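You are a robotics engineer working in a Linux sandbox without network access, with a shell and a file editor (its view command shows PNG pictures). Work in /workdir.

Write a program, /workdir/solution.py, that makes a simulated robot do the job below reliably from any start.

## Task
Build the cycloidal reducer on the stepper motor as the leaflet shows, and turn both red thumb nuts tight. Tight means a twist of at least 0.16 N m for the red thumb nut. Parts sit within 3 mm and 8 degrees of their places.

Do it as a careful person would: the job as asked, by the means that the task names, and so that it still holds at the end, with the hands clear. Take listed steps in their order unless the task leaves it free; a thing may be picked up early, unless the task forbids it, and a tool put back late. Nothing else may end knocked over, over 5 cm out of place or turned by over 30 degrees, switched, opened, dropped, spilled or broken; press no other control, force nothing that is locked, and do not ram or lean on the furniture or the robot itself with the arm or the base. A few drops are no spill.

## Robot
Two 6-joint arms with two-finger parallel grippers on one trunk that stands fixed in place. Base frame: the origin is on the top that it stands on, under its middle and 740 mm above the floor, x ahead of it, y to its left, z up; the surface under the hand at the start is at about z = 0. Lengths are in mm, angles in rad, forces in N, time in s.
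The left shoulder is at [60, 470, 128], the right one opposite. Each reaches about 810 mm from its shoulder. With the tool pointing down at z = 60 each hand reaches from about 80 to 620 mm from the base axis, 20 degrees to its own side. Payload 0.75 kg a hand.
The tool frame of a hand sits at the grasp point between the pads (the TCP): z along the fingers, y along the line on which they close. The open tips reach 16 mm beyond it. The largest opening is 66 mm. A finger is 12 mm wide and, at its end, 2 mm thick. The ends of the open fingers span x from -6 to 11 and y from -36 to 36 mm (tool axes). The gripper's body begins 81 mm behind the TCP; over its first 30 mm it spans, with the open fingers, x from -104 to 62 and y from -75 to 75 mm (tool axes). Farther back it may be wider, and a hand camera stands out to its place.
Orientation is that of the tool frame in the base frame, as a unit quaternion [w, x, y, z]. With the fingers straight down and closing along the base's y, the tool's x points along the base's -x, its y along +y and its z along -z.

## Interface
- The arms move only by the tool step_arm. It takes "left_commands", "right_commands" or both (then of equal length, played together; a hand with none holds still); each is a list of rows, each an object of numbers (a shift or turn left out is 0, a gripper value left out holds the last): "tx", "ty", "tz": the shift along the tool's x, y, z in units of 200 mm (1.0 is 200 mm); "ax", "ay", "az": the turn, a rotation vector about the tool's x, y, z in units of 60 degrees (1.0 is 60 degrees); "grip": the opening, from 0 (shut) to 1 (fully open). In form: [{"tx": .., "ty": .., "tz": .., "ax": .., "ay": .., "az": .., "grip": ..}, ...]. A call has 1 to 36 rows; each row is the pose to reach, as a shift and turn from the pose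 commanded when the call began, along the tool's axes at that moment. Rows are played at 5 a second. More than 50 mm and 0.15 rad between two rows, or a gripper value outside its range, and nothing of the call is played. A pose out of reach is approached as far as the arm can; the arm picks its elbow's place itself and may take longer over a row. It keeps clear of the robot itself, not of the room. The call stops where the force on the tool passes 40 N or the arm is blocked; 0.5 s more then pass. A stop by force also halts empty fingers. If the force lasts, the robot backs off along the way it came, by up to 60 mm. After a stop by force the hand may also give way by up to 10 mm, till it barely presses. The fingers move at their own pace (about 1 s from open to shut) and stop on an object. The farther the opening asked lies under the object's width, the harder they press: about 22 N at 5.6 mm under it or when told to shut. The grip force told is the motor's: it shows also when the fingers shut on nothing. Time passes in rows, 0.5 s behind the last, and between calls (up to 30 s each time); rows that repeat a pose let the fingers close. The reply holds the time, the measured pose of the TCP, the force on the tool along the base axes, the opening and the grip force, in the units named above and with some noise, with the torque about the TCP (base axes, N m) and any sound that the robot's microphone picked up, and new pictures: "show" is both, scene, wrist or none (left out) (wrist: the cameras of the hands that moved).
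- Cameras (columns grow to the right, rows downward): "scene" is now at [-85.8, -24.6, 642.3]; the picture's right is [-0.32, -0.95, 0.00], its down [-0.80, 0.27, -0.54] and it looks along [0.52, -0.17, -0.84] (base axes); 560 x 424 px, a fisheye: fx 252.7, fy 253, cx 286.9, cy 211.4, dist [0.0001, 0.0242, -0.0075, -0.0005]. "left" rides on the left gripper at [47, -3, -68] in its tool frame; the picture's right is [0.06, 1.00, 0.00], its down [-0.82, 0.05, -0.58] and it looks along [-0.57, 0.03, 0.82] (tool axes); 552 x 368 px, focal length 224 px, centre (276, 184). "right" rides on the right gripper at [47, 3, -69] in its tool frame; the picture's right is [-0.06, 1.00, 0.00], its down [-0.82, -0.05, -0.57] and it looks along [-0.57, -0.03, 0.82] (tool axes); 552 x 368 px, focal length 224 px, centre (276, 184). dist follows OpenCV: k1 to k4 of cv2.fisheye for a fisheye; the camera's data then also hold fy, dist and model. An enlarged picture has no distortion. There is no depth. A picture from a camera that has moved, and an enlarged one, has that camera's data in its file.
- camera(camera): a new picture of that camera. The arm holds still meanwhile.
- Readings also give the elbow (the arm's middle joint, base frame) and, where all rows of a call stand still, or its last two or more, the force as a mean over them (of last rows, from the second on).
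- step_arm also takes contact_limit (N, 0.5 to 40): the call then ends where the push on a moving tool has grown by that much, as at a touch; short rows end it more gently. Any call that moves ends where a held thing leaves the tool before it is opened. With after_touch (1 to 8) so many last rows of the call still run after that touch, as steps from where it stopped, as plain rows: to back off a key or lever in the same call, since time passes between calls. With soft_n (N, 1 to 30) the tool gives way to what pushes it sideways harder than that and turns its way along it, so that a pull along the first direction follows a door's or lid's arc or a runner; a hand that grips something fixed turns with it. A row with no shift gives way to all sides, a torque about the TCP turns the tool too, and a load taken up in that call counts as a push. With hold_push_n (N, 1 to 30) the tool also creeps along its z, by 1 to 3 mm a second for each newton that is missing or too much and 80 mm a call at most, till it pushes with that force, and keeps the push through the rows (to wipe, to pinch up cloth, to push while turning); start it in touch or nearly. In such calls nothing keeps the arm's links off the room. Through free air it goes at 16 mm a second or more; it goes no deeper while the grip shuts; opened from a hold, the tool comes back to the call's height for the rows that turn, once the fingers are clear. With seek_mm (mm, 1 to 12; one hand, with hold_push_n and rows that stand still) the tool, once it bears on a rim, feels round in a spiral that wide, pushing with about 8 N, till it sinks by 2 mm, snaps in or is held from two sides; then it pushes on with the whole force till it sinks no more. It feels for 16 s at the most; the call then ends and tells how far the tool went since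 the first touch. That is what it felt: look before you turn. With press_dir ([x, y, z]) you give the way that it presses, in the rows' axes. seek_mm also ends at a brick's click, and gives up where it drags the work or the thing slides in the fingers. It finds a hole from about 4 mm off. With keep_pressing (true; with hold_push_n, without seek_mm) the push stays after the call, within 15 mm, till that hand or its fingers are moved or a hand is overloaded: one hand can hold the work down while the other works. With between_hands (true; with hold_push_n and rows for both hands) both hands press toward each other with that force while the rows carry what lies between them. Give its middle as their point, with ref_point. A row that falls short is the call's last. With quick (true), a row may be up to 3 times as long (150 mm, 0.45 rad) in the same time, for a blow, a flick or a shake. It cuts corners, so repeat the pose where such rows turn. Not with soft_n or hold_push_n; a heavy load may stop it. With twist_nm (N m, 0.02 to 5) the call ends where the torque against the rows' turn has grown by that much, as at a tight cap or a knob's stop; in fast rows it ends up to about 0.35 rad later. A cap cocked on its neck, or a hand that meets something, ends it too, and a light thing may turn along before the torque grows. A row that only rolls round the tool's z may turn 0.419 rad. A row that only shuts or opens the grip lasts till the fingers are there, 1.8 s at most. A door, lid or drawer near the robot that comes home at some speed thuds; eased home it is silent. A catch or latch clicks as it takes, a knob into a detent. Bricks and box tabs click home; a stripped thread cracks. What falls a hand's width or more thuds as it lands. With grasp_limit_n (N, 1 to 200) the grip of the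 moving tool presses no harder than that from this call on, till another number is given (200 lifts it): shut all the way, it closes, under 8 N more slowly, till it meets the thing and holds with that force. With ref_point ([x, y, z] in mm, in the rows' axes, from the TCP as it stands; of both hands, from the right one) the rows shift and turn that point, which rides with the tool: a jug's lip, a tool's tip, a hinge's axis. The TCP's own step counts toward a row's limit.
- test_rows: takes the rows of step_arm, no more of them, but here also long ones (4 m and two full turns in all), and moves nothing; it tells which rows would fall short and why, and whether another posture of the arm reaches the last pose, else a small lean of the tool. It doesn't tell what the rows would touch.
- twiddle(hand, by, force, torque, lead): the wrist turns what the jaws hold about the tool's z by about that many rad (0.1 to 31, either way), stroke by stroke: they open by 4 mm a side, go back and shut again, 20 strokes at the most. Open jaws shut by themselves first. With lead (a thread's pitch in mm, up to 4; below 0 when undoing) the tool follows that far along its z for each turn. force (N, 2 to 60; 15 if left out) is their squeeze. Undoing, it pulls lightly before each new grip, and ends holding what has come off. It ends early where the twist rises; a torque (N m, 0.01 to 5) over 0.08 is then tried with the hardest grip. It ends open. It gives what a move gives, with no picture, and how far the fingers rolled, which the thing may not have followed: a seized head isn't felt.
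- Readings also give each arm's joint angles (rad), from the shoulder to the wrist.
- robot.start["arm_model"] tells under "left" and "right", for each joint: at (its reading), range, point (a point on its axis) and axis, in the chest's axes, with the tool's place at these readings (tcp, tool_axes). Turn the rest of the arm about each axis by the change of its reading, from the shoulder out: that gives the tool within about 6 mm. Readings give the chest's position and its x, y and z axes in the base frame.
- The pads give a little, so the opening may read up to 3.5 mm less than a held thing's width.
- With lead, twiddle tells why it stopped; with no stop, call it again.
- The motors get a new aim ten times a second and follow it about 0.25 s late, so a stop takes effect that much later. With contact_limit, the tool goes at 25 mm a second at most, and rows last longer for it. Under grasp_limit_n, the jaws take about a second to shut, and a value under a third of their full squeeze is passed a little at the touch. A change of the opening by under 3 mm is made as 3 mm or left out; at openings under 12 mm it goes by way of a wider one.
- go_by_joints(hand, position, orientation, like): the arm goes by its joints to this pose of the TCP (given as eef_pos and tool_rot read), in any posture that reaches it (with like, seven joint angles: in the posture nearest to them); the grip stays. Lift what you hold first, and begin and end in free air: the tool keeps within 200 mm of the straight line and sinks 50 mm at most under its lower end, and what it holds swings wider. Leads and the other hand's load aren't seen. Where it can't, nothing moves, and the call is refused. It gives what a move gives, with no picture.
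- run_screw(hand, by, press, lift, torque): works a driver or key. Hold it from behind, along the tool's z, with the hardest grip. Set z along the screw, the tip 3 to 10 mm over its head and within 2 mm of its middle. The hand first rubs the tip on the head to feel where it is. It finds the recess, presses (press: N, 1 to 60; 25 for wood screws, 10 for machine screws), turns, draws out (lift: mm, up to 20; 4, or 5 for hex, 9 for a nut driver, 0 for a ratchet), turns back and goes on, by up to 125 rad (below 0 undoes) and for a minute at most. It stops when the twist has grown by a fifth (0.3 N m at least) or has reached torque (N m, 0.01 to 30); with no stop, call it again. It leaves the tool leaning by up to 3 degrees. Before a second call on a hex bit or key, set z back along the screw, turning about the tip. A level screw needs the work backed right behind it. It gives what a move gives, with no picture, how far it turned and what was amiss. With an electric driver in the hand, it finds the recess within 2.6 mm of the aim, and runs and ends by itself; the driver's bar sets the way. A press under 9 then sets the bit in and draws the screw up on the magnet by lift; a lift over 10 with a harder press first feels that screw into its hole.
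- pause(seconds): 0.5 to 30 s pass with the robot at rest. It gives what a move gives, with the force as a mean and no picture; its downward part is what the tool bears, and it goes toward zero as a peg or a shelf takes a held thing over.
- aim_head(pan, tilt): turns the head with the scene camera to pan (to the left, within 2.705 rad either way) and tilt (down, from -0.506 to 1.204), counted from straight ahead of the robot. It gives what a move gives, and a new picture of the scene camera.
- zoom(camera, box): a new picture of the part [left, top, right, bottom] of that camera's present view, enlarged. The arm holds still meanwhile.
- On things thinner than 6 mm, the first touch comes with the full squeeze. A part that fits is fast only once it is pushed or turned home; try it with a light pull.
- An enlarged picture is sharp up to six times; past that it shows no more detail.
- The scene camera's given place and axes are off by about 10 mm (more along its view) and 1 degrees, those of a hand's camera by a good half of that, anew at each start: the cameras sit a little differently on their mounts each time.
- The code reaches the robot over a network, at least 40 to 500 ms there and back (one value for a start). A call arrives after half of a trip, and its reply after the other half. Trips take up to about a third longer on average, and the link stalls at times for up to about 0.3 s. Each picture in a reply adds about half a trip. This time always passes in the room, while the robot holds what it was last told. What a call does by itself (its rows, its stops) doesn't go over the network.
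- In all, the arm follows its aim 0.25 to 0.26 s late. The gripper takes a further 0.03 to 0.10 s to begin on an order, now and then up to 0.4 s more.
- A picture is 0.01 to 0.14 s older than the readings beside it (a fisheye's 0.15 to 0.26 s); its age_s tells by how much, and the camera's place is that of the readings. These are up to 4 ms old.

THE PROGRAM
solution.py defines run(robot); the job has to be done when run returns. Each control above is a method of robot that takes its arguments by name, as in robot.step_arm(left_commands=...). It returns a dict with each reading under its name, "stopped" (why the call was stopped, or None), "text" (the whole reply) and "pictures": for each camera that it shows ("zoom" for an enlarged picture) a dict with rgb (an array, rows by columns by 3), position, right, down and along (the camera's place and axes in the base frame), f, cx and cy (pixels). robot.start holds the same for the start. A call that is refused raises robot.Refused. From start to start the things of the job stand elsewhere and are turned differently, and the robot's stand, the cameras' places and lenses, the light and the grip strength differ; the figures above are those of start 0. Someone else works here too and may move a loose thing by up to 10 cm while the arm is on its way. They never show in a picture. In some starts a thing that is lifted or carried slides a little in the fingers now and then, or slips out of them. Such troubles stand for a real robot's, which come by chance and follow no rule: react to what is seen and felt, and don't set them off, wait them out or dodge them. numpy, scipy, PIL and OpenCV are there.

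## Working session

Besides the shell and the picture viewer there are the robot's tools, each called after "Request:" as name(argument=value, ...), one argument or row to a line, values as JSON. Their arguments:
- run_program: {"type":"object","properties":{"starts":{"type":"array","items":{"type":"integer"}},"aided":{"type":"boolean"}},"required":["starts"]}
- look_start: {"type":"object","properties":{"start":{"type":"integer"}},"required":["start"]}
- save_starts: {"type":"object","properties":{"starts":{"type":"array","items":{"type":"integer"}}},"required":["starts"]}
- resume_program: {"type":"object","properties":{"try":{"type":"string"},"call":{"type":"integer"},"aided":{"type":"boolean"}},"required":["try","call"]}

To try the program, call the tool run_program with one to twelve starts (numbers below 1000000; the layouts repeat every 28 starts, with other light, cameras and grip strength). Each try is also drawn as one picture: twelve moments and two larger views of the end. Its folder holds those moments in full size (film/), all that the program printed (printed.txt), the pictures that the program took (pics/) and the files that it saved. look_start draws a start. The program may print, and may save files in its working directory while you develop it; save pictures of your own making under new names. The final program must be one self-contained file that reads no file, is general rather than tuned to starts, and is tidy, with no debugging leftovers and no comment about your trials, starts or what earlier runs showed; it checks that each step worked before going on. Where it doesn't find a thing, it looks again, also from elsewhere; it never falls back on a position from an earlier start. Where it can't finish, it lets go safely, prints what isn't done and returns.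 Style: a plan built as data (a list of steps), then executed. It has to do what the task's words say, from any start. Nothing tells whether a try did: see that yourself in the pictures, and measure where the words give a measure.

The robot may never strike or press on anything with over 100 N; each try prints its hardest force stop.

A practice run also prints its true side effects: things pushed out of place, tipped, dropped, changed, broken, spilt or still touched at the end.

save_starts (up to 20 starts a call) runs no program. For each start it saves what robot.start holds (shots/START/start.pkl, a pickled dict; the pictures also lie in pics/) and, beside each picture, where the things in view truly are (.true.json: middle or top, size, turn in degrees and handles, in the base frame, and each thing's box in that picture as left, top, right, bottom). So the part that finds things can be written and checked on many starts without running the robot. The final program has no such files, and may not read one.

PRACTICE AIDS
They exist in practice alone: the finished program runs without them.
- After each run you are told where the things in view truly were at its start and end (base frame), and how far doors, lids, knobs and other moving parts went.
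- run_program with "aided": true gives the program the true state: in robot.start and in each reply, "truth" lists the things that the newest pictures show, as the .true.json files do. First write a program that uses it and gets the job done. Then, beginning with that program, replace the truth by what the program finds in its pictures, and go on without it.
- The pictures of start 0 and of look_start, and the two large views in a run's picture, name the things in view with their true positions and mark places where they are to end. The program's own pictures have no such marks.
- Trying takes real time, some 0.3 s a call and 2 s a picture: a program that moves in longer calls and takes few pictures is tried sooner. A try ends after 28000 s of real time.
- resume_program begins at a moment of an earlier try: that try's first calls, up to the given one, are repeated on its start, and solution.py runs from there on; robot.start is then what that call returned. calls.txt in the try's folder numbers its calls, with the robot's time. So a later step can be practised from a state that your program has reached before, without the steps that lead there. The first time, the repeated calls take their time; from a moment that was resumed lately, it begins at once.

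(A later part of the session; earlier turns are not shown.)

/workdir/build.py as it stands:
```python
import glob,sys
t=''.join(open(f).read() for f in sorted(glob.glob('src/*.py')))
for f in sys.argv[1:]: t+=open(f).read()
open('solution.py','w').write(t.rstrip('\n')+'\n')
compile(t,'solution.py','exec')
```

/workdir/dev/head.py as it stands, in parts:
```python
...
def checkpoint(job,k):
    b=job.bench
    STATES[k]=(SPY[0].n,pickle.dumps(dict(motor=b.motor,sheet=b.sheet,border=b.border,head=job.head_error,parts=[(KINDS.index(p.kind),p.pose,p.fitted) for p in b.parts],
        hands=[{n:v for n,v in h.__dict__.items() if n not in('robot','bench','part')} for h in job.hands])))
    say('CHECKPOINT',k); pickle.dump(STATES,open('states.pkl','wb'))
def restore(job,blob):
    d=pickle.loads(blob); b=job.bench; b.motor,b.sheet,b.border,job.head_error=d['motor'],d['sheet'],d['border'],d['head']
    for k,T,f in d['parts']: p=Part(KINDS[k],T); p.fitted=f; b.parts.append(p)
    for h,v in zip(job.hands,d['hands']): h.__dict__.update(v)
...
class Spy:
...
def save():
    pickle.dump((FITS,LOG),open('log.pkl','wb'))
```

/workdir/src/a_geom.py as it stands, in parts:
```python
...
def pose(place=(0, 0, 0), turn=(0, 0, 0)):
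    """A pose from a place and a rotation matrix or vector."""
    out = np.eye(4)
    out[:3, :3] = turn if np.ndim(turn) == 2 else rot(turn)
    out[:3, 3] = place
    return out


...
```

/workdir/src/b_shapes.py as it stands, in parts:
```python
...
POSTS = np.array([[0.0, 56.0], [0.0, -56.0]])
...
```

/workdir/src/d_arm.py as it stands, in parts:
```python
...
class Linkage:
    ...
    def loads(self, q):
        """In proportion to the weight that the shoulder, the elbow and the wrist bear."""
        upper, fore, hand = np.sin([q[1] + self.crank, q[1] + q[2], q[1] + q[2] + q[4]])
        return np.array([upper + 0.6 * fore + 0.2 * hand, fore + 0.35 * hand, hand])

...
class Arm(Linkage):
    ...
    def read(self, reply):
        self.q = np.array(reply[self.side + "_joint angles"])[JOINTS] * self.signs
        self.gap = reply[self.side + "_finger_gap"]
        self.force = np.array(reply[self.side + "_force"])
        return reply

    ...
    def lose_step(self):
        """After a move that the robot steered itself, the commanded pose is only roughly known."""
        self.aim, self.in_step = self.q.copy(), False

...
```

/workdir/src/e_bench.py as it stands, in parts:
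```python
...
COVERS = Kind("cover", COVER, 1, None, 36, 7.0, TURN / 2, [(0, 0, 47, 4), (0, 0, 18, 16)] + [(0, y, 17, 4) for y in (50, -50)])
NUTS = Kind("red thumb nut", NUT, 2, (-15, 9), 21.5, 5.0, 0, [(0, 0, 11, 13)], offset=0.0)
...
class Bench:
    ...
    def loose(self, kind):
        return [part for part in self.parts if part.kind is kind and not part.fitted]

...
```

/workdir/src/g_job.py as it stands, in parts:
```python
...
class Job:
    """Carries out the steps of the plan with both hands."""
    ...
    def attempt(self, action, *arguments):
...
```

```bash
cd /workdir && cat src/e_bench.py src/f_hand.py
```

```text
# ---------------------------------------------------------------- the bench

class Kind:
    """One sort of part.

    hues: its colour; width and hold: how wide it is where the fingers take it, and how high over its
    foot their tips are then; period: the turn that maps it onto itself (0 if it is round);
    bulk: upright cylinders (x, y, radius, top z) that enclose it.
    """

    def __init__(self, name, shape, count, hues, width, hold, period, bulk, offset=TIP_MIDDLE - 0.8):
        self.offset = offset
        self.name, self.shape, self.count, self.hues = name, shape, count, hues
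        self.width, self.hold, self.period, self.bulk = width, hold, period, np.array(bulk, float)
        self.radius, self.height = self.bulk[0, 2], self.bulk[:, 3].max()
        self.middle = np.array([0, 0, self.height / 2])
        self.points = np.vstack([np.c_[ring(r, int(r) + 4) + (x, y), np.zeros(int(r) + 4)] for x, y, r, _ in bulk])


ROLLERS = Kind("roller", ROLLER, 7, (30, 48), 13, 6.0, 0, [(0, 0, 6.5, 16)])
DISCS = Kind("lobed disc", DISC, 1, (10, 29), 26, 12.5, TURN / 6, [(0, 0, 34, 10), (0, 0, 13, 20)])
FLANGES = Kind("output flange", FLANGE, 1, (205, 235), 24, 33.0, TURN / 6, [(0, 0, 27, 22), (0, 0, 12, 47)])
COVERS = Kind("cover", COVER, 1, None, 36, 7.0, TURN / 2, [(0, 0, 47, 4), (0, 0, 18, 16)] + [(0, y, 17, 4) for y in (50, -50)])
NUTS = Kind("red thumb nut", NUT, 2, (-15, 9), 21.5, 5.0, 0, [(0, 0, 11, 13)], offset=0.0)
KINDS = (ROLLERS, DISCS, FLANGES, COVERS, NUTS)

MOTOR_BULK = np.array([(0, 0, 49, 0), (0, 50, 18, 0), (0, -50, 18, 0)]
                      + [(x, y, 29, 8 - PLATE_HEIGHT) for x, y in grid((-35, 0, 35), (-35, 0, 35))]
                      + [(x, y, radius, top) for x, y, _, top, radius, _ in MOTOR.rods])
ROBOT_BULK = np.array([(0, 0, 55, 700), (60, 470, 105, 40), (60, -470, 105, 40), (60, 470, 65, 170), (60, -470, 65, 170)])
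LINE_HUES = (48, 64)


class Part:
    """A part and its pose; a fitted part sits on the motor."""

    def __init__(self, kind, T):
        self.kind, self.pose, self.fitted = kind, T, False

    def middle(self):
        return carry(self.pose, self.kind.middle)


def stand(T, bulk):
    """Upright cylinders given in frame T, in the world."""
    tops = carry(T, bulk[:, [0, 1, 3]])
    return np.c_[tops[:, :2], bulk[:, 2], tops[:, 2]]


class Bench:
    """What is known about the table: the motor, the leaflet, the line that bounds this kit, and the parts."""

    def __init__(self):
        self.motor, self.sheet, self.border = None, None, None
        self.parts = []

    def loose(self, kind):
        return [part for part in self.parts if part.kind is kind and not part.fitted]

    def missing(self):
        return [kind for kind in KINDS if sum(part.kind is kind for part in self.parts) < kind.count]

    def beyond_line(self, points):
        """How far the points lie on the other kit's side of the yellow line."""
        return points[..., 1] - np.polyval(self.border, points[..., 0])

    def on_sheet(self, eye, points, margin=12):
        """Which of the points lie behind or on the leaflet, seen from the eye."""
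        eye, points = carry(inv(self.sheet), eye), carry(inv(self.sheet), points)
        hit = eye + (points - eye) * eye[0] / (eye[0] - points[..., :1])
        return (points[..., 0] > 0) & (abs(hit[..., 1]) < SHEET_HALF + margin) & (hit[..., 2] < SHEET_TOP + margin)

    def room(self, points, ignore=None):
        """The least distance from the points to anything that stands on the table."""
        posts = np.vstack([ROBOT_BULK, stand(self.motor, MOTOR_BULK)]
                          + [stand(part.pose, part.kind.bulk) for part in self.parts if part is not ignore])
        beside = np.hypot(points[:, None, 0] - posts[:, 0], points[:, None, 1] - posts[:, 1]) - posts[:, 2]
        before, across, up = carry(inv(self.sheet), points).T
        leaflet = np.max([-before, abs(across) - SHEET_HALF, up - SHEET_TOP], 0)
        other_kit = np.maximum(35 - self.beyond_line(points), np.minimum(-before - 70, points[:, 2] - 45))
        return min(np.maximum(beside, points[:, None, 2] - posts[:, 3]).min(), leaflet.min(), other_kit.min())

    def find_sheet(self, view):
        """Finds the leaflet, which stands behind the motor."""
        shifts = grid(np.arange(-150, 150, 3), span(240, 3), [0])
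        best = (-1, None)
        for yaw in span(0.2, 0.025):
            guess = pose((self.motor[0, 3] + 230, 0, 0), (0, 0, yaw)) @ pose(turn=(0, SHEET_LEAN, 0))
            scores = view.scan(SHEET, inv(view.pose) @ guess, shifts @ view.pose[:3, :3], blur=2.0, most=120)
            best = max(best, (scores.max(), pose(shifts[scores.argmax()]) @ guess), key=lambda entry: entry[0])
        self.sheet = best[1]
        return best[0]

    def find_border(self, view):
        """Finds the yellow line between this kit and the next one."""
        points = view.ground(max(view.patches(LINE_HUES, 0.3), key=len, default=np.zeros((0, 2))))
        found = len(points) > 100 and np.ptp(points[:, 0]) > 150
        self.border = np.polyfit(points[:, 0], points[:, 1], 1) if found else np.array([0, 420.0])

    def spot(self, view, kind):
        """The places of the loose parts of this kind that the picture shows by their colour, clearest first."""
        eye, found = view.pose[:3, 3], []
        for pixels in view.patches(kind.hues):
            middle = view.ground(pixels.mean(0), kind.height / 2)
            depth = carry(inv(view.pose), middle)[2]
            share = len(pixels) * (depth / view.f) ** 2 / (np.pi * kind.radius ** 2)
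            fitted = any(kind.shape.hides(carry(inv(part.pose), [middle]), carry(inv(part.pose), eye), 5)[0]
                         for part in self.parts if part.fitted and part.kind is kind)
            if (0.2 < share < 4 and depth < 900 and self.beyond_line(middle) < 10 and not fitted
                    and not self.on_sheet(eye, middle) and view.shows(pixels, 1).all()):
                found.append((share, middle * (1, 1, 0)))
        return [place for _, place in sorted(found, key=lambda entry: -entry[0])]

    def notice(self, view, within=400):
        """Adds the coloured parts that the picture shows and that are not known yet."""
        for kind in KINDS:
            for place in self.spot(view, kind)[:kind.count] if kind.hues else ():
                known = any(np.linalg.norm(part.pose[:2, 3] - place[:2]) < kind.radius + 14 for part in self.loose(kind))
                if not known and np.linalg.norm((place - view.pose[:3, 3])[:2]) < within:
                    self.parts.append(Part(kind, pose(place)))

    def find_cover(self, view):
        """The best fit of the clear cover anywhere on the table in this picture, with its pose."""
        eye, camera = view.pose[:3, 3], inv(view.pose)
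        centre = view.ground(view.size / 2)
        places = centre + grid(span(330, 3), span(330, 3), [0])
        places = places[view.shows(view.project(carry(camera, places)), 10) & ~self.on_sheet(eye, places)
                        & (self.beyond_line(places) < 0) & (np.linalg.norm(places - self.motor[:3, 3], axis=1) > 100)]
        scores = view.scan(COVER, camera @ pose(centre), (places - centre) @ camera[:3, :3].T, blur=2.0, most=130)
        fits = []
        for _ in range(4):
            place = places[scores.argmax()]
            scores[np.linalg.norm(places - place, axis=1) < 30] = -1
            fits.append(view.search(COVER, camera @ pose(place), far=(5, 5, 1), turns=np.arange(16) * np.pi / 16,
                                    spread=(5, 5, 3, 0.01, 0.01, 0.2), tries=1))
        best = max(fits, key=lambda fit: fit.share)
        return best.share, view.pose @ best.T


# ---------------------------------------------------------------- hands

FIT_FLOOR = np.diag(np.square([0.5, 0.5, 0.5, 0.003, 0.003, 0.003]))
PICK_SLACK, RELEASE_SLACK = 14.0, 8.0       # how much wider than a part the fingers open


def raised(T, height):
    return pose((0, 0, height)) @ T


def clasp(kind, T, yaw, lean=0.0):
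    """The tool pose that takes a part which stands at pose T."""
    return downward(carry(T, (0, 0, kind.hold)), yaw) @ pose(turn=(0, -lean, 0)) @ pose((-kind.offset, 0, -TIP_REACH))


class Hand(Arm):
    """An arm that looks, finds its way over the bench, and handles parts."""

    def __init__(self, robot, side, bench):
        super().__init__(robot, side)
        self.bench = bench
        self.rest = downward(self.shoulder * (0, 0.87, 0) + (290, 0, 270), 0)
        self.part, self.grasp = None, None          # what it holds, and that part's pose in the tool's frame

    # -- finding the way

    def reaches(self, T):
        return self.posture(T)[1] < 0.1

    def body(self):
        if self.part is None:
            return hand_points(max(self.opening, self.gap))
        return np.vstack([hand_points(self.part.kind.width), carry(self.grasp, self.part.kind.points)])

    def way_room(self, corners):
        """The least room that the hand has on a way through these postures, against what it has at both ends."""
        body, least = self.body(), np.inf
        for a, b in zip(corners, corners[1:]):
            count = int(abs(b - a) @ (500, 500, 400, 200, 200, 100) / 14) + 2
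            for q in np.linspace(a, b, count)[1:]:
                points = carry(self.tool(q), body)
                least = min(least, self.bench.room(points, self.part), points[:, 2].min())
        return least

    def travel(self, T):
        """Goes to pose T, or as near as the arm reaches, by the lowest way that is clear."""
        start, goal = self.here(), self.posture(T)[0]
        wanted = min(14, self.way_room([self.q, self.q]) - 1, self.way_room([goal, goal]) - 1)
        ways = [[goal]]
        for height in (130, 150, 170, 195, 230):
            up, over = (self.posture(raised(P, max(0, height - P[2, 3])))[0] for P in (start, T))
            hub = self.posture(downward((*self.bench.motor[:2, 3] * (0.7, 1), height + 20), heading(T) + np.pi))[0]
            ways += [[up, over, goal], [up, hub, over, goal]]
        for way in ways:
            if self.way_room([self.q] + way) >= wanted:
                break
        else:
            raise Trouble("the %s hand finds no clear way" % self.side)
        if not self.in_step:
            self.jump(self.q + self.lead(self.q, np.zeros(6)))
        self.follow(way, pace=22.0 if self.part else 35.0)

    def park(self):
        if np.linalg.norm(self.here()[:3, 3] - self.rest[:3, 3]) > 40:
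            self.travel(self.rest)

    def settle(self, T, within=1.5):
        """Glides to pose T, again if the joints leave the tool too far from it."""
        for _ in range(4):
            self.glide(T)
            if np.linalg.norm(self.here()[:3, 3] - T[:3, 3]) < within:
                break

    # -- looking

    def look(self):
        view = View(self.robot.camera(camera=self.side)["pictures"][self.side])
        view.pose = self.eye()
        return view

    def closer(self, view, kind, T, margin=4):
        """An enlarged picture of a part at pose T; view is the hand's present picture."""
        rim = ring(kind.radius + margin, 8)
        box = view.box(carry(T, np.vstack([np.c_[rim, np.full(8, z)] for z in (0, kind.height)])), 1.5)
        if min(box[2] - box[0], box[3] - box[1]) < 40 or box[3] - box[1] > 0.7 * view.size[1]:
            return view
        zoom = View(self.robot.zoom(camera=self.side, box=box)["pictures"]["zoom"])
        zoom.pose = view.pose @ inv(view.given) @ zoom.given
        return zoom

    def measure(self, view, shape, T, subject=None, **search):
        """The fit of a shape near pose T, behind everything but the subject itself."""
        camera, tool = inv(view.pose), self.here()
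        if self.part:
            self.part.pose = tool @ self.grasp
        blockers = [(hull, camera @ tool, 1.0) for hull in finger_hulls(self.part.kind.width if self.part else self.gap)]
        blockers += [(part.kind.shape, camera @ part.pose, 1.0) for part in self.bench.parts
                     if part is not subject and np.linalg.norm(part.pose[:3, 3] - T[:3, 3]) < 110]
        if shape is not MOTOR:
            blockers.append((MOTOR, camera @ self.bench.motor, 0.5))
        return view.search(shape, camera @ T, blockers, **search)

    def sight_fingers(self):
        """Learns from the fingertips how the camera sits on the hand."""
        fit = self.look().search(fingertips(self.gap), inv(self.mount()), far=(22, 22, 26),
                                 spread=(9, 9, 9, 0.012, 0.012, 0.012), tries=6)
        note('fingers', self, fit)
        if fit.share < 0.8 or self.learn(lambda errors: vector(inv(fit.T) @ inv(self.mount(errors))),
                                         4 * fit.covariance + FIT_FLOOR / 4) is None:
            raise Trouble("the %s hand cannot see its fingertips" % self.side)

    def sight_motor(self, view, far=6.0):
        """Learns from the motor where the hand truly is, and returns the motor's pose as seen from there."""
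        motor = self.bench.motor
        fit = self.measure(view, MOTOR, motor, far=(far, far, 0.7 * far), tries=3 if far < 20 else 5,
                           spread=(far, far, far, far / 400, far / 400, far / 400))
        note('motor', self, fit, view, MOTOR, motor)
        if fit.share < 0.5 or fit.hits < 40 or self.learn(
                lambda errors: vector(inv(fit.T) @ inv(self.tool(self.q, errors) @ self.mount(errors)) @ motor),
                6 * fit.covariance + FIT_FLOOR) is None:
            raise Trouble("the %s hand cannot make out the motor" % self.side)
        view.pose = self.eye()
        return view.pose @ fit.T

    def sight_part(self, part, far, turn_known=True):
        """Measures a part that stands on the table, which also tells how high the hand is."""
        kind, view = part.kind, self.look()
        turns = (0,) if turn_known or not kind.period else np.arange(0, kind.period, 0.08)
        for zoomed in (False, True):
            view = self.closer(view, kind, part.pose) if zoomed else view
            fit = self.measure(view, kind.shape, part.pose, part, far=(2, 2, 3) if zoomed else (far, far, 3),
                               turns=turns, spread=(5, 5, 3, 0.005, 0.005, 0.05))
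            note('part', self, fit, view, kind.shape, part.pose)
            if fit.share < 0.5:
                raise Trouble("the %s is not where it was" % kind.name)
            if zoomed:
                in_camera = inv(self.eye()) @ view.pose
                self.learn(lambda errors: (self.tool(self.q, errors) @ self.mount(errors) @ in_camera @ fit.T)[2, 3:],
                           np.eye(1) * (4 * fit.covariance[2, 2] + 1.5 ** 2))
                view.pose = self.eye() @ in_camera
            middle = view.ground(view.project(carry(fit.T, kind.middle)), kind.height / 2)
            part.pose = pose(middle * (1, 1, 0), (0, 0, heading(view.pose @ fit.T)))

    def sight_pins(self, part):
        """Looks under the flange's plate from the side, to tell how its pins stand."""
        body, options = hand_points(FULL_GAP), []
        for yaw in np.arange(16) * TURN / 16:
            T = downward(part.pose[:3, 3] + 10 * UP, yaw) @ pose(turn=(0, -0.6, 0)) @ pose((0, 0, -115))
            sight = np.linspace(part.middle(), carry(T, self.mount()[:3, 3]), 10)
            if self.reaches(T) and self.bench.room(carry(T, body)) > 16:
                options.append((min(self.bench.room(sight, part), 25) - 2 * abs(self.posture(T)[0] - self.q).sum(), T))
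        if not options:
            raise Trouble("there is no side view of the flange")
        self.opening = FULL_GAP
        self.travel(max(options, key=lambda option: option[0])[1])
        self.sight_part(part, 14.0, turn_known=False)

    def sight_load(self, view):
        """Measures how the part lies in the fingers."""
        kind = self.part.kind
        if abs(self.gap - kind.width + 1.5) > 4:
            raise Trouble("the %s is not in the %s hand" % (kind.name, self.side))
        held = self.here() @ self.grasp
        view = self.closer(view, kind, held)
        fit = self.measure(view, kind.shape, held, self.part, far=(4, 4, 4), spread=(2, 2, 2, 0.02, 0.02, 0.03))
        note('load', self, fit, view, kind.shape, held)
        if fit.share < 0.5:
            raise Trouble("the %s has shifted in the %s hand" % (kind.name, self.side))
        self.grasp = inv(self.here()) @ view.pose @ fit.T

    # -- handling

    def pick(self, part, yaw, lean):
        kind = part.kind
        if kind is FLANGES:
            self.sight_pins(part)
        self.opening = kind.width + PICK_SLACK
        above = kind.height - kind.hold
        self.travel(raised(clasp(kind, part.pose, yaw, lean), above + 28))
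        self.sight_part(part, 14.0, turn_known=kind is FLANGES)
        self.settle(raised(clasp(kind, part.pose, yaw, lean), above + 6), 2.5)
        self.sight_part(part, 4.0)
        T = clasp(kind, part.pose, yaw, lean)
        self.settle(T)
        self.grip(0)
        self.part, self.grasp = part, inv(self.here()) @ part.pose
        self.grasp[1, 3] -= carry(self.grasp, (0, 0, kind.hold))[1]
        note('grasp', self, self.grasp[:3, 3])
        self.glide(raised(T, 20))
        self.sight_load(self.look())

    def release(self, slack=RELEASE_SLACK):
        """Opens the fingers and lifts them off the part."""
        part, kind = self.part, self.part.kind
        part.pose = self.here() @ self.grasp
        self.part = None
        self.grip(kind.width + slack)
        self.glide(raised(self.here(), kind.height - kind.hold + 16), learn=False)

    def set_down(self, T):
        """Stands the held part on the table at pose T."""
        part = self.part
        self.travel(raised(T, 15) @ inv(self.grasp))
        self.sight_load(self.look())
        self.settle(raised(T, 4) @ inv(self.grasp), 2.5)
        self.glide(raised(T, -2) @ inv(self.grasp), learn=False)
        note('down', self, self.foot(T))
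        self.release(PICK_SLACK)
        part.pose = pose(part.pose[:3, 3] * (1, 1, 0), (0, 0, heading(part.pose)))

    def foot(self, frame):
        """Where the held part's foot is in this frame."""
        return (inv(frame) @ self.here() @ self.grasp)[:3, 3]

    def seat(self, goal, gates):
        """Lowers the held part to its pose on the motor, through the heights at which it meets a guide."""
        def aim(height):
            return motor @ raised(goal, height - goal[2, 3]) @ inv(self.grasp)

        motor = self.bench.motor
        self.travel(aim(gates[0] + 14))
        view = self.look()
        motor = self.sight_motor(view)
        self.sight_load(view)
        for gate in gates:
            for attempt in range(4):
                self.settle(aim(gate + 4), 2.0)
                if gate == gates[0] or attempt:
                    view = self.look()
                    motor = self.sight_motor(view, 3.0)
                    self.sight_load(view)
                note('gate', self, self.foot(motor) - (*goal[:2, 3], gate), np.degrees(rotvec(inv(motor @ goal) @ self.here() @ self.grasp)))
                self.plunge(self.grasp[:3, 3], carry(motor, (*goal[:2, 3], gate)), 5.0)
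                note('down', self, self.foot(motor) - (*goal[:2, 3], gate))
                if self.foot(motor)[2] > gate - 3:
                    self.plunge(self.grasp[:3, 3], carry(motor, (*goal[:2, 3], gate)), 8.0)
                    note('more', self, self.foot(motor) - (*goal[:2, 3], gate))
                if self.foot(motor)[2] < gate - 3:
                    break
            else:
                raise Trouble("the %s does not go on" % self.part.kind.name)
        self.glide(raised(self.here(), goal[2, 3] - 0.5 - self.foot(motor)[2]), learn=False)
        note('seat', self, self.foot(motor) - goal[:3, 3])

    def screw(self, goal):
        """Sets the held nut on its stud and runs it down."""
        def aim(height):
            return motor @ raised(goal, height - goal[2, 3]) @ inv(self.grasp)

        motor = self.bench.motor
        self.travel(aim(STUD_TOP + 14))
        view = self.look()
        motor = self.sight_motor(view)
        self.sight_load(view)
        self.settle(aim(STUD_TOP + 4), 2.0)
        view = self.look()
        motor = self.sight_motor(view, 3.0)
        self.sight_load(view)
        for depth in (3.0, 6.0):
            self.plunge(self.grasp[:3, 3], carry(motor, (*goal[:2, 3], STUD_TOP)), depth)
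            note('down', self, self.foot(motor) - (*goal[:2, 3], STUD_TOP))
        for by in (3, 6, 12, 31, 31):
            reply = self.read(self.robot.twiddle(hand=self.side, by=by, force=15, torque=0.22, lead=1.0))
            self.lose_step()
            note('twiddle', self, self.foot(motor) - goal[:3, 3], self.q, reply["stopped"])
            view = self.look()
            self.closer(view, NUTS, motor @ goal, 10)
            if reply["stopped"]:
                break
        self.opening = self.gap
```

```bash
cd /workdir && cat src/g_job.py dev/head.py dev/x5.py dev/resume.py dev/lg.sh dev/show.py dev/lib.py; ls runs
```

```text
# ---------------------------------------------------------------- the job

class Job:
    """Carries out the steps of the plan with both hands."""

    def __init__(self, robot):
        self.robot, self.bench = robot, Bench()
        self.hands = [Hand(robot, side, self.bench) for side in ("left", "right")]

    def take_turn(self, hand):
        """Clears the way for one hand."""
        for other in self.hands:
            if other is not hand:
                other.park()

    def tile(self, view, centre, half):
        """An enlarged picture from the head of a square of the table; view is the head's present picture."""
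        box = view.box(centre + grid((-half, half), (-half, half), [0]))
        tile = View(self.robot.zoom(camera="scene", box=box)["pictures"]["zoom"])
        tile.pose = view.pose @ inv(view.given) @ tile.given
        return tile

    def find_motor(self, view):
        """Finds the motor from the head, and corrects the head camera's pose by it."""
        camera, guess = inv(view.pose), pose((300, 0, PLATE_HEIGHT))
        shifts = grid(span(130, 3), span(180, 3), [0])
        guess = pose(shifts[view.scan(MOTOR, camera @ guess, shifts @ camera[:3, :3].T, blur=1.0).argmax()]) @ guess
        tile = self.tile(view, guess[:3, 3] * (1, 1, 0), 130)
        fit = tile.search(MOTOR, inv(tile.pose) @ guess, far=(12, 12, 25), turns=span(0.2, 0.1),
                          spread=(10, 10, 10, 0.02, 0.02, 0.1))
        note('scene motor %.2f' % fit.share)
        if fit.share < 0.6:
            raise Trouble("the motor is not in sight")
        seen = tile.pose @ fit.T
        self.bench.motor = pose((*seen[:2, 3], PLATE_HEIGHT), (0, 0, heading(seen)))
        self.head_error = self.bench.motor @ inv(seen)
        view.pose = self.head_error @ view.given

    def get_bearings(self):
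        """Finds the fixed things, lists the parts, and lets each hand learn its errors."""
        for hand in self.hands:
            hand.jump(hand.posture(hand.rest)[0])
        view = View(self.robot.aim_head(pan=0.0, tilt=1.05)["pictures"]["scene"])
        self.find_motor(view)
        self.bench.find_sheet(self.tile(view, (480, 0, 0), 330))
        self.survey(view)
        for hand in self.hands:
            self.calibrate(hand)

    def survey(self, view):
        """Lists the loose parts anew from the head."""
        bench = self.bench
        tiles = [self.tile(view, (260, y, 0), 230) for y in (170, -190)]
        if bench.border is None:
            bench.find_border(tiles[0])
        bench.parts = [part for part in bench.parts if part.fitted]
        for tile in tiles:
            bench.notice(tile, 900)
        if COVERS in bench.missing():
            share, T = max(map(bench.find_cover, tiles), key=lambda found: found[0])
            if share > 0.6:
                bench.parts.append(Part(COVERS, pose(T[:3, 3] * (1, 1, 0), (0, 0, heading(T)))))
        note('parts', None, ' '.join('%s(%d,%d)' % (p.kind.name[:3], *p.pose[:2, 3]) for p in bench.parts))

    def calibrate(self, hand):
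        self.take_turn(hand)
        hand.sight_fingers()
        motor = self.bench.motor[:3, 3] * (1, 1, 0)
        outward = unit(motor - hand.shoulder * (1, 1, 0))
        bearing = np.arctan2(outward[1], outward[0])
        for turn, height, back, far in ((0, 215, 0, 35.0), (1.4, 185, 30, 14.0), (-1.4, 185, 30, 10.0), (0, 160, 0, 8.0)):
            hand.travel(downward(motor - back * outward + height * UP, bearing + turn))
            view = hand.look()
            hand.sight_motor(view, far)
            self.bench.notice(view, 200)

    def pick_merit(self, hand, part, yaw, lean):
        """How good a way to take the part this is; None if it is impossible."""
        kind = part.kind
        T = clasp(kind, part.pose, yaw, lean)
        if not (hand.reaches(T) and hand.reaches(raised(T, 45))):
            return None
        room = self.bench.room(carry(T, hand_points(kind.width + PICK_SLACK)), part)
        sight = np.linspace(carry(part.pose, (0, 0, kind.height)), carry(raised(T, 20), hand.mount()[:3, 3]), 8)
        if room < 2:
            return None
        return min(room, 12) + min(self.bench.room(sight, part), 10) / 2 - 25 * abs(lean) - abs(hand.posture(T)[0][5])

    def stance(self, hand, part, grasp, goal, period):
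        """The best of the poses like goal in which the hand can leave the part, with its merit."""
        kind, best = part.kind, (None, None)
        body = hand_points(kind.width + RELEASE_SLACK)
        for turn in np.arange(0, TURN - 0.01, period or TURN / 24):
            T = goal @ spin(turn) @ inv(grasp)
            if not (hand.reaches(pose(6 * unit((T[:3, 3] - hand.shoulder) * (1, 1, 0))) @ raised(T, 50)) and hand.reaches(T)):
                continue
            room = self.bench.room(carry(T, body[body[:, 2] < TIP_REACH - 2]), part)
            aside = np.linalg.norm((carry(T, hand.mount()[:3, 3]) - self.bench.motor[:3, 3])[:2])
            merit = min(room, 6) - aside / 15 - max(0, abs(hand.posture(T)[0][5]) - 2.2) * 8
            if room > 1.5 and (best[0] is None or merit > best[0]):
                best = (merit, goal @ spin(turn))
        return best

    def choose(self, kind, goal):
        """The best part, hand and grip for bringing a part straight to its pose on the motor."""
        options = []
        for hand in self.hands:
            for part in self.bench.loose(kind):
                seating = None
                for yaw in np.arange(24) * TURN / 24:
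                    merit = self.pick_merit(hand, part, yaw, 0.0)
                    if merit is None:
                        continue
                    if kind.period or seating is None:
                        seating = self.stance(hand, part, inv(clasp(kind, part.pose, yaw)) @ part.pose, goal, kind.period)
                    if seating[0] is not None:
                        options.append((merit + seating[0] + abs(part.pose[1, 3]) / 60, hand, part, yaw))
        return max(options, key=lambda option: option[0], default=None)

    def relay(self, kind, goal):
        """Moves a part to a free place from which a hand can bring it straight to the motor."""
        picks = [(self.pick_merit(hand, part, yaw, lean), hand, part, yaw, lean)
                 for hand in self.hands for part in self.bench.loose(kind)
                 for lean in span(0.6, 0.15) for yaw in np.arange(24) * TURN / 24]
        picks = sorted((pick for pick in picks if pick[0] is not None), key=lambda pick: -pick[0])
        takers = [hand for hand in self.hands if hand.reaches(raised(clasp(kind, goal, 0), 50))]
        for _, hand, part, yaw, lean in picks[:12]:
            grasp = inv(clasp(kind, part.pose, yaw, lean)) @ part.pose
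            for spot in self.free_spots(part):
                handy = any(taker.reaches(raised(clasp(kind, spot, turn), 60)) for taker in takers for turn in (0,))
                if handy and self.stance(hand, part, grasp, spot, 0)[0] is not None:
                    note('relay', hand, kind.name, part.pose[:2, 3], yaw, lean, spot[:2, 3])
                    self.take_turn(hand)
                    hand.pick(part, yaw, lean)
                    hand.set_down(self.stance(hand, part, hand.grasp, spot, 0)[1] @ np.eye(4))
                    return
        raise Trouble("no %s can be reached" % kind.name)

    def free_spots(self, part):
        """Places between the arms with room for the part and a hand, best first."""
        reach = np.hypot(*part.kind.points[:, :2].T).max()
        places = grid(np.arange(120, 400, 15), span(240, 15), [0])
        rooms = np.array([self.bench.room(place[None], part) for place in places]) - reach
        merits = np.minimum(rooms, 50) - abs(places[:, 1]) / 8 - places[:, 0] / 30
        return [pose(places[index]) for index in np.argsort(-merits)[:40] if rooms[index] > 15]

    def fit(self, kind, goal, gates):
        motor = self.bench.motor
        choice = self.choose(kind, motor @ goal)
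        if choice is None:
            self.relay(kind, motor @ goal)
            choice = self.choose(kind, motor @ goal)
        if choice is None:
            raise Trouble("no way")
        _, hand, part, yaw = choice
        note('choice', hand, kind.name, part.pose[:2, 3], yaw)
        self.take_turn(hand)
        hand.pick(part, yaw, 0.0)
        goal = inv(motor) @ self.stance(hand, part, hand.grasp, motor @ goal, kind.period)[1]
        if kind is NUTS:
            hand.screw(goal)
        else:
            hand.seat(goal, gates)
        hand.release()
        part.pose, part.fitted = motor @ goal, True
        view = hand.look()
        seen = hand.sight_motor(view)
        view = hand.closer(view, kind, seen @ goal)
        fit = hand.measure(view, kind.shape, seen @ goal, part, far=(3, 3, 5), spread=(2, 2, 3, 0.02, 0.02, 0.05))
        note('check', hand, fit, view, kind.shape, seen @ goal)

    def recover(self):
        """Empties and parks both hands, and looks where the parts are now."""
        for hand in self.hands:
            if hand.part:
                hand.part = None
            hand.park()
        view = View(self.robot.camera(camera="scene")["pictures"]["scene"])
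        view.pose = self.head_error @ view.given
        self.survey(view)

    def attempt(self, action, *arguments):
        for _ in range(4):
            try:
                return action(*arguments)
            except Trouble as trouble:
                note('TROUBLE', None, trouble)
                if any(hand.part for hand in self.hands):
                    raise
                self.recover()

import pickle, time
np.set_printoptions(precision=2,suppress=True,linewidth=200)
LOG=[]; SPY=[None]; FITS=[]; _out=open('log.txt','w')
def say(*a):
    print('[%d]'%SPY[0].n,*a,file=_out,flush=True)
def truth(shape):
    names=[k.name for k in KINDS if k.shape is shape and k.period]
    if shape is MOTOR: names=['lobed disc','output flange']
    return ' '.join('T:%s%d/%d'%(t['name'][0],t['yaw'],t['tilt']) for t in (LOG[-1][2].get('truth') or []) if t['name'] in names and (shape is not MOTOR or t['centre'][2]>60))
STATES={}
def checkpoint(job,k):
    b=job.bench
    STATES[k]=(SPY[0].n,pickle.dumps(dict(motor=b.motor,sheet=b.sheet,border=b.border,head=job.head_error,parts=[(KINDS.index(p.kind),p.pose,p.fitted) for p in b.parts],
        hands=[{n:v for n,v in h.__dict__.items() if n not in('robot','bench','part')} for h in job.hands])))
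    say('CHECKPOINT',k); pickle.dump(STATES,open('states.pkl','wb'))
def restore(job,blob):
    d=pickle.loads(blob); b=job.bench; b.motor,b.sheet,b.border,job.head_error=d['motor'],d['sheet'],d['border'],d['head']
    for k,T,f in d['parts']: p=Part(KINDS[k],T); p.fitted=f; b.parts.append(p)
    for h,v in zip(job.hands,d['hands']): h.__dict__.update(v)
def note(tag,hand=None,*a):
    if a and isinstance(a[0],Fit):
        f=a[0]; s='%.2f %d'%(f.share,f.hits)
        if len(a)>1:
            view,shape,T=a[1:4]; d=vector(inv(T)@view.pose@f.T); s+=' f%d d %s %s sd %s'%(view.f,d[:3],np.degrees(d[3:]),np.sqrt(np.diag(f.covariance))[:3])
            FITS.append(dict(n=SPY[0].n,tag=tag,side=hand.side,pic=view.picture,pose=view.pose,T=f.T,prior=T,shape=[k for k,v in globals().items() if v is shape][0],tool=hand.here(),gap=hand.gap,q=hand.q,blockers=[(b if isinstance(b,Hull) else [k for k,v in globals().items() if v is b][0],B,m) and (b.planes if isinstance(b,Hull) else [k for k,v in globals().items() if v is b][0],B,m) for b,B,m in getattr(view,'blockers',[])]))
            if tag=='load': g=inv(hand.here())@view.pose@f.T; s+=' in-hand %s axis %s'%(g[:3,3],np.degrees(g[:2,2]))
        say(hand.side[0],tag,s,truth(a[2]) if len(a)>1 else '')
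    elif hand is not None: say(hand.side[0],tag,*a,'F',hand.force,'gap',hand.gap)
    else: say(tag,*a)
_search=View.search
def _s(self,shape,T,blockers=(),**k):
    self.blockers=blockers; return _search(self,shape,T,blockers,**k)
View.search=_s
class Spy:
    def __init__(s,robot):
        s._r=robot; s.start=robot.start; s.Refused=robot.Refused; s.n=0; LOG.append(('start',{},robot.start)); SPY[0]=s
    def __getattr__(s,name):
        def call(**kw):
            r=getattr(s._r,name)(**kw); s.n+=1; LOG.append((name,kw,{k:v for k,v in r.items() if k!='pictures'}))
            for p in r.get('pictures',{}).values(): p['call']=s.n
            if r.get('stopped'): say('%s STOPPED: %s'%(name,r['stopped']))
            extra=[l for l in r.get('text','').split('\n') if l and not l.startswith(('t:','left','right','chest','head'))]
            if extra and name not in('camera','zoom','aim_head'): say(name,'TEXT',' | '.join(extra)[:400])
            return r
        return call
def save():
    pickle.dump((FITS,LOG),open('log.pkl','wb'))
STEPS=[(ROLLERS,pose((*pin,0)),[PIN_TOP]) for pin in PINS]+[(DISCS,pose((3,0,0),(0,0,TURN/12)),[SHAFT_TOP,CAM_TOP]),(FLANGES,pose((0,0,3),(0,0,TURN/12)),[17,9.8]),(COVERS,pose((0,0,26)),[50,STUD_TOP])]+[(NUTS,pose((*p,30)),None) for p in POSTS]
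def run(robot):
    robot=Spy(robot); first=0
    try:
        if 'RESUME' in globals():
            robot.start=pickle.loads(RESUME[2]); job=Job(robot); restore(job,RESUME[1]); first=RESUME[0]
        else:
            job=Job(robot); job.get_bearings()
        for k in range(first,len(STEPS)):
            checkpoint(job,k); job.attempt(job.fit,*STEPS[k])
    except Exception:
        import traceback; print(traceback.format_exc()[-900:])
    save()
# resume.py RUN STEP -> dev/_r.py ; prints call number
import sys,glob,pickle
d=glob.glob('/workdir/runs/%03d_*'%int(sys.argv[1]))[0]; k=int(sys.argv[2])
n,blob=pickle.load(open(d+'/states.pkl','rb'))[k]; st=dict(pickle.load(open(d+'/log.pkl','rb'))[1][0][2])
st['pictures']={c:{**p,'rgb':p['rgb'][:4,:4].copy()} for c,p in st['pictures'].items()}
open('/workdir/dev/_r.py','w').write('RESUME=(%d,%r,%r)\n'%(k,blob,pickle.dumps(st))); print(d,'call',n)
#!/bin/bash
# lg.sh RUN regex  -> filtered log
grep -E "$2" /workdir/runs/$(printf %03d $1)_*/log.txt -h | sed -E 's/ sd \[[^]]*\]//; s/ +/ /g; s/\[ /[/g' | cut -c1-${3:-150}
exec(open('/workdir/dev/lib.py').read())
def load(run):
    F,LOG=pickle.load(open(glob.glob('/workdir/runs/%03d_*/log.pkl'%int(run))[0] if str(run).isdigit() else '/workdir/runs/%s/log.pkl'%run,'rb'))
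    for f in F:
        f['view']=View(f['pic']); f['view'].pose=f['pose']; bl=[]
        for b,B,m in f['blockers']:
            if not isinstance(b,str): h=Hull.__new__(Hull); h.planes=b; b=h
            else: b=globals()[b]
            bl.append((b,B,m))
        f['bl']=bl; f['S']=globals()[f['shape']]
    return F,LOG
if __name__=='__main__' and len(sys.argv)>2 and sys.argv[0].endswith('show.py'):
    F,LOG=load(sys.argv[1]); ims=[]
    for a in sys.argv[2:]:
        for f in F:
            if str(f['n'])==a.rstrip('r'):
                im=overlay(f['view'],[] if a.endswith('r') else [(f['S'],f['T'],f['bl'])],1,1.5); cv2.putText(im,'%d %s'%(f['n'],f['tag']),(4,16),0,.55,(255,255,0),1); ims.append(im)
    sheet(ims,3 if len(ims)>4 else 2)
import glob,pickle,sys,json,time
for _f in sorted(glob.glob('/workdir/src/*.py')): exec(compile(open(_f).read(),_f,'exec'))
np.set_printoptions(precision=2,suppress=True,linewidth=200)
exec(open('/workdir/dev/draw.py').read())
def loadpic(path):
    d=json.load(open(path[:-4]+'.json')); d['rgb']=cv2.imread(path)[...,::-1].copy(); return d
002_start5
003_start5
004_start5
005_start0
005_start5
006_start2
006_start3
006_start8
007_start2
008_start2
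008_start3
009_start0
009_start1
009_start11
009_start13
009_start2
009_start3
009_start4
009_start5
009_start7
009_start9
010_start0
011_start1
011_start11
011_start5
011_start9
012_start9
013_start9
014_start9
015_start9
016_start9
017_start9
```

```bash
cd /workdir && ls runs/015_start9 runs/015_start9/film start0 start0/pics; tail -30 runs/015_start9/log.txt | cut -c1-200; tail -5 runs/015_start9/calls.txt | cut -c1-200; ls runs/016_start9; dev/lg.sh 16 CHECK
```

```text
runs/015_start9:
calls.txt
film
film.png
log.pkl
log.txt
pics
printed.txt
solution.py

runs/015_start9/film:
00_0s.png
01_30s.png
02_56s.png
03_82s.png
04_105s.png
05_134s.png
06_159s.png
07_204s.png
08_253s.png
09_317s.png
10_371s.png
11_443s.png

start0:
pics

start0/pics:
000_left.json
000_left.png
000_right.json
000_right.png
000_scene.json
000_scene.png
[288] l down [-0.49  1.55 -6.78] F [-2.4  5.9 -0.2] gap 21.8
[289] l gate [ 0.37 -0.17  4.87] [ 0.18 -0.09 -0.13] F [  5.8 -12.8   0.5] gap 21.8
[290] l down [ 0.37 -0.2   0.87] F [ 1.3 -1.1  7.8] gap 21.8
[291] l more [-0.01  0.56 -0.24] F [-2.7  5.4  7.4] gap 21.8
[293] l motor 0.95 134 f223 d [-0.57 -0.52 -0.14] [-0.19  0.03 -0.16] sd [0.04 0.05 0.1 ]
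[294] l load 0.85 264 f409 d [ 0.53 -0.12 -0.02] [ 0.09  0.07 -0.25] sd [0.04 0.04 0.05] in-hand [ 1.75  0.11 45.15] axis [-0.49  0.01]
[294] l gate [ 0.6  -0.66  5.3 ] [0.08 0.01 0.15] F [-0.3  0.5 -5.7] gap 21.8
[295] l down [ 0.34 -0.12 -0.15] F [-2.2  4.7  3.9] gap 21.8
[296] l more [-0.37  0.78 -7.18] F [-3.4  6.9  0. ] gap 21.8
[297] l seat [-0.37  0.78 -0.38] F [-4.6  7.   0.3] gap 21.8
[300] l motor 0.90 236 f223 d [ 0.21  0.12 -0.56] [0.03 0.07 0.03] sd [0.04 0.04 0.1 ]
[301] l check 0.84 327 f538 d [-0.33 -0.14  0.05] [-0.15 -0.17  0.  ] sd [0.03 0.03 0.05]
[301] r choice cover [ 365.55 -208.22] 0.7853981633974483 F [1.4 0.3 0.1] gap 38.3
[304] r part 0.78 258 f223 d [-3.84 -3.16  1.26] [-0.54 -0.02  0.11] sd [0.04 0.05 0.11]
[305] r part 0.66 196 f439 d [0.1  0.33 1.1 ] [  -0.45   -0.88 -179.93] sd [0.02 0.03 0.07]
[307] r part 0.70 217 f223 d [-0.55 -0.81  0.63] [ 0.59 -0.09 -0.01] sd [0.03 0.05 0.08]
[308] r part 0.64 186 f368 d [-0.04 -0.1   0.69] [ 0.53 -0.02  0.03] sd [0.02 0.03 0.05]
[310] r grasp [ 2.4  -0.   22.33] F [1.7 1.8 6. ] gap 37.1
[313] r load 0.64 171 f331 d [ 0.39 -1.25  1.92] [ 0.56 -1.26  0.57] sd [0.03 0.06 0.09] in-hand [ 3.62 -0.48 20.41] axis [0.7  1.21]
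[315] r motor 0.93 154 f223 d [-0.02 -0.98 -0.01] [-0.18  0.19 -0.04] sd [0.05 0.06 0.16]
[316] r load 0.61 167 f320 d [-0.06 -0.09  0.37] [-0.51 -0.51  0.16] sd [0.03 0.06 0.08] in-hand [ 3.72 -0.41 20.05] axis [0.24 1.77]
[318] r motor 0.93 184 f223 d [-0.28  0.01  0.43] [ 0.08  0.07 -0.05] sd [0.04 0.05 0.13]
[319] r load 0.60 165 f320 d [ 0.03  0.02 -0.13] [ 0.13  0.26 -0.05] sd [0.03 0.05 0.08] in-hand [ 3.7  -0.44 20.18] axis [0.34 1.49]
[319] r gate [ 0.44 -0.29  2.33] [-0.48  0.33 -0.09] F [ 7.5 19.3  1.9] gap 37.1
[320] r down [-0.15 -2.09 -9.89] F [0.3 0.6 1.8] gap 37.1
[321] r gate [ 0.67 -0.8   3.81] [-0.26  0.11 -0.06] F [ 5.2 11.5 -0.5] gap 37.1
[322] r down [-0.14 -1.55 -7.25] F [-2.  -4.4  2.4] gap 37.1
[323] r seat [-0.06 -1.39  1.76] F [ 3.5  9.1 13.8] gap 37.1
[326] r motor 0.84 267 f223 d [-0.09 -0.1   0.19] [ 0.    0.17 -0.02] sd [0.04 0.05 0.12]
[327] r check 0.64 147 f388 d [-0.71 -0.3  -0.17] [ 1.49  0.44 -0.04] sd [0.03 0.04 0.08]
323 439.2 s step_arm
324 440.9 s step_arm
325 442.4 s step_arm
326 442.5 s camera
327 443.0 s zoom
calls.txt
film
film.png
log.pkl
log.txt
pics
printed.txt
solution.py
states.pkl
[28] CHECKPOINT 0
[52] CHECKPOINT 1
[76] CHECKPOINT 2
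[100] CHECKPOINT 3
[126] CHECKPOINT 4
[152] CHECKPOINT 5
[176] CHECKPOINT 6
[204] CHECKPOINT 7
[232] CHECKPOINT 8
[286] CHECKPOINT 9
```

View /workdir/start0/pics/000_scene.png

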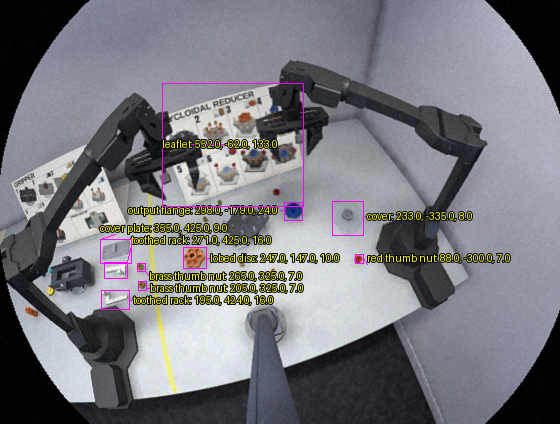

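```bash
cd /workdir && python3 dev/show.py 15 326 326r 327 327r 318r 319; ls runs/015_start9/pics | tail -5; cat runs/015_start9/printed.txt | tail; dev/lg.sh 15 'parts'  400
```

```text
357_zoom.png
365_right.json
365_right.png
366_zoom.json
366_zoom.png
[7] parts rol(323,284) rol(391,154) rol(397,-2) rol(315,168) rol(174,154) rol(195,93) red(174,7) rol(176,-145) lob(177,-60) out(77,-208) red(295,-321) cov(365,-208)
```

View /workdir/pics/m.png

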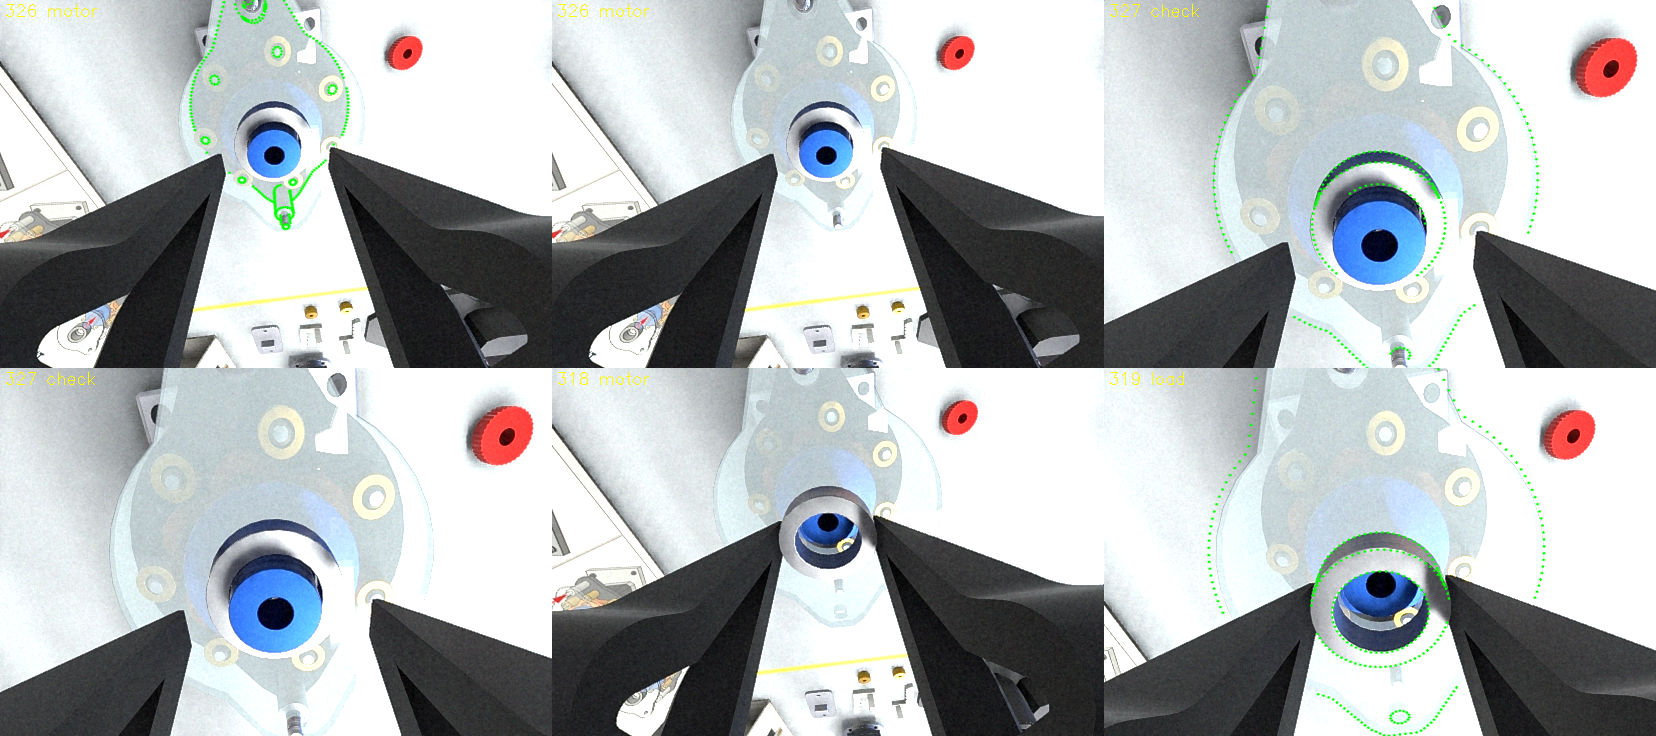

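```bash
cd /workdir && python3 dev/resume.py 16 9 && cat > dev/x7.py <<'E'
def run(robot):
    now=robot.start
    robot=Spy(robot)
    try:
        robot.start=pickle.loads(RESUME[2]); job=Job(robot); restore(job,RESUME[1])
        for p in job.bench.loose(COVERS): p.fitted=True; p.pose=job.bench.motor@pose((0,0,26))
        for h in job.hands: h.read(now); h.lose_step(); h.opening=h.gap
        for k,p in enumerate(POSTS):
            checkpoint(job,10+k); job.attempt(job.fit,NUTS,pose((*p,30)),None)
    except Exception:
        import traceback; print(traceback.format_exc()[-900:])
    save()
E
python3 build.py dev/head.py dev/_r.py dev/x7.py
```

```text
/workdir/runs/016_start9 call 286
```

Request:
resume_program(
  try="015_start9",
  call=325,
  aided=true,
)

```text
start 9: the program ran to its end; ended at 550 s after 57 calls; force stops 0; side effects: none; picture: runs/018_start9/film.png
truly, at the start (base frame, mm): roller middle [315.0, 164.0, 8.0], turned 89.0 degrees; roller middle [392.0, 150.0, 8.0], turned 25.0 degrees; roller middle [323.0, 280.0, 8.0], turned -32.0 degrees; roller middle [398.0, -7.0, 8.0], turned -94.0 degrees; lobed disc middle [181.0, -66.0, 10.0], turned 9.0 degrees; output flange middle [80.0, -216.0, 24.0], turned 2.0 degrees; cover middle [369.0, -215.0, 8.0], turned 49.0 degrees; red thumb nut middle [297.0, -326.0, 7.0], turned -19.0 degrees; red thumb nut middle [173.0, 2.0, 7.0], turned 78.0 degrees; leaflet middle [566.0, 53.0, 133.0], turned -89.0 degrees; brass thumb nut middle [265.0, 375.0, 7.0], turned 90.0 degrees; brass thumb nut middle [205.0, 375.0, 7.0], turned 90.0 degrees; toothed rack middle [270.0, 476.0, 16.0], turned 86.0 degrees; cover plate middle [355.0, 475.0, 9.0], turned -2.0 degrees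; toothed rack middle [194.0, 475.0, 16.0], turned -87.0 degrees
truly, at the end (base frame, mm): roller middle [271.0, -17.0, 68.0], turned 161.0 degrees; roller middle [246.0, 4.0, 68.0], turned -70.0 degrees; roller middle [318.0, 20.0, 68.0], turned -2.0 degrees; roller middle [246.0, 37.0, 68.0], turned 112.0 degrees; roller middle [303.0, -10.0, 68.0], turned 159.0 degrees; lobed disc middle [282.0, 20.0, 70.0], turned 63.0 degrees; output flange middle [280.0, 20.0, 87.0], turned -173.0 degrees; cover middle [279.0, 20.0, 94.0], turned 90.0 degrees; red thumb nut middle [280.0, -36.0, 103.0], turned -136.0 degrees; red thumb nut middle [173.0, 2.0, 7.0], turned 78.0 degrees; brass thumb nut middle [265.0, 375.0, 7.0], turned 90.0 degrees; toothed rack middle [270.0, 476.0, 16.0], turned 86.0 degrees; brass thumb nut middle [205.0, 375.0, 7.0], turned 90.0 degrees; cover plate middle [355.0, 475.0, 9.0], turned -2.0 degrees; toothed rack middle [194.0, 475.0, 16.0], turned -87.0 degrees; leaflet middle [566.0, 53.0, 133.0], turned -89.0 degrees
```

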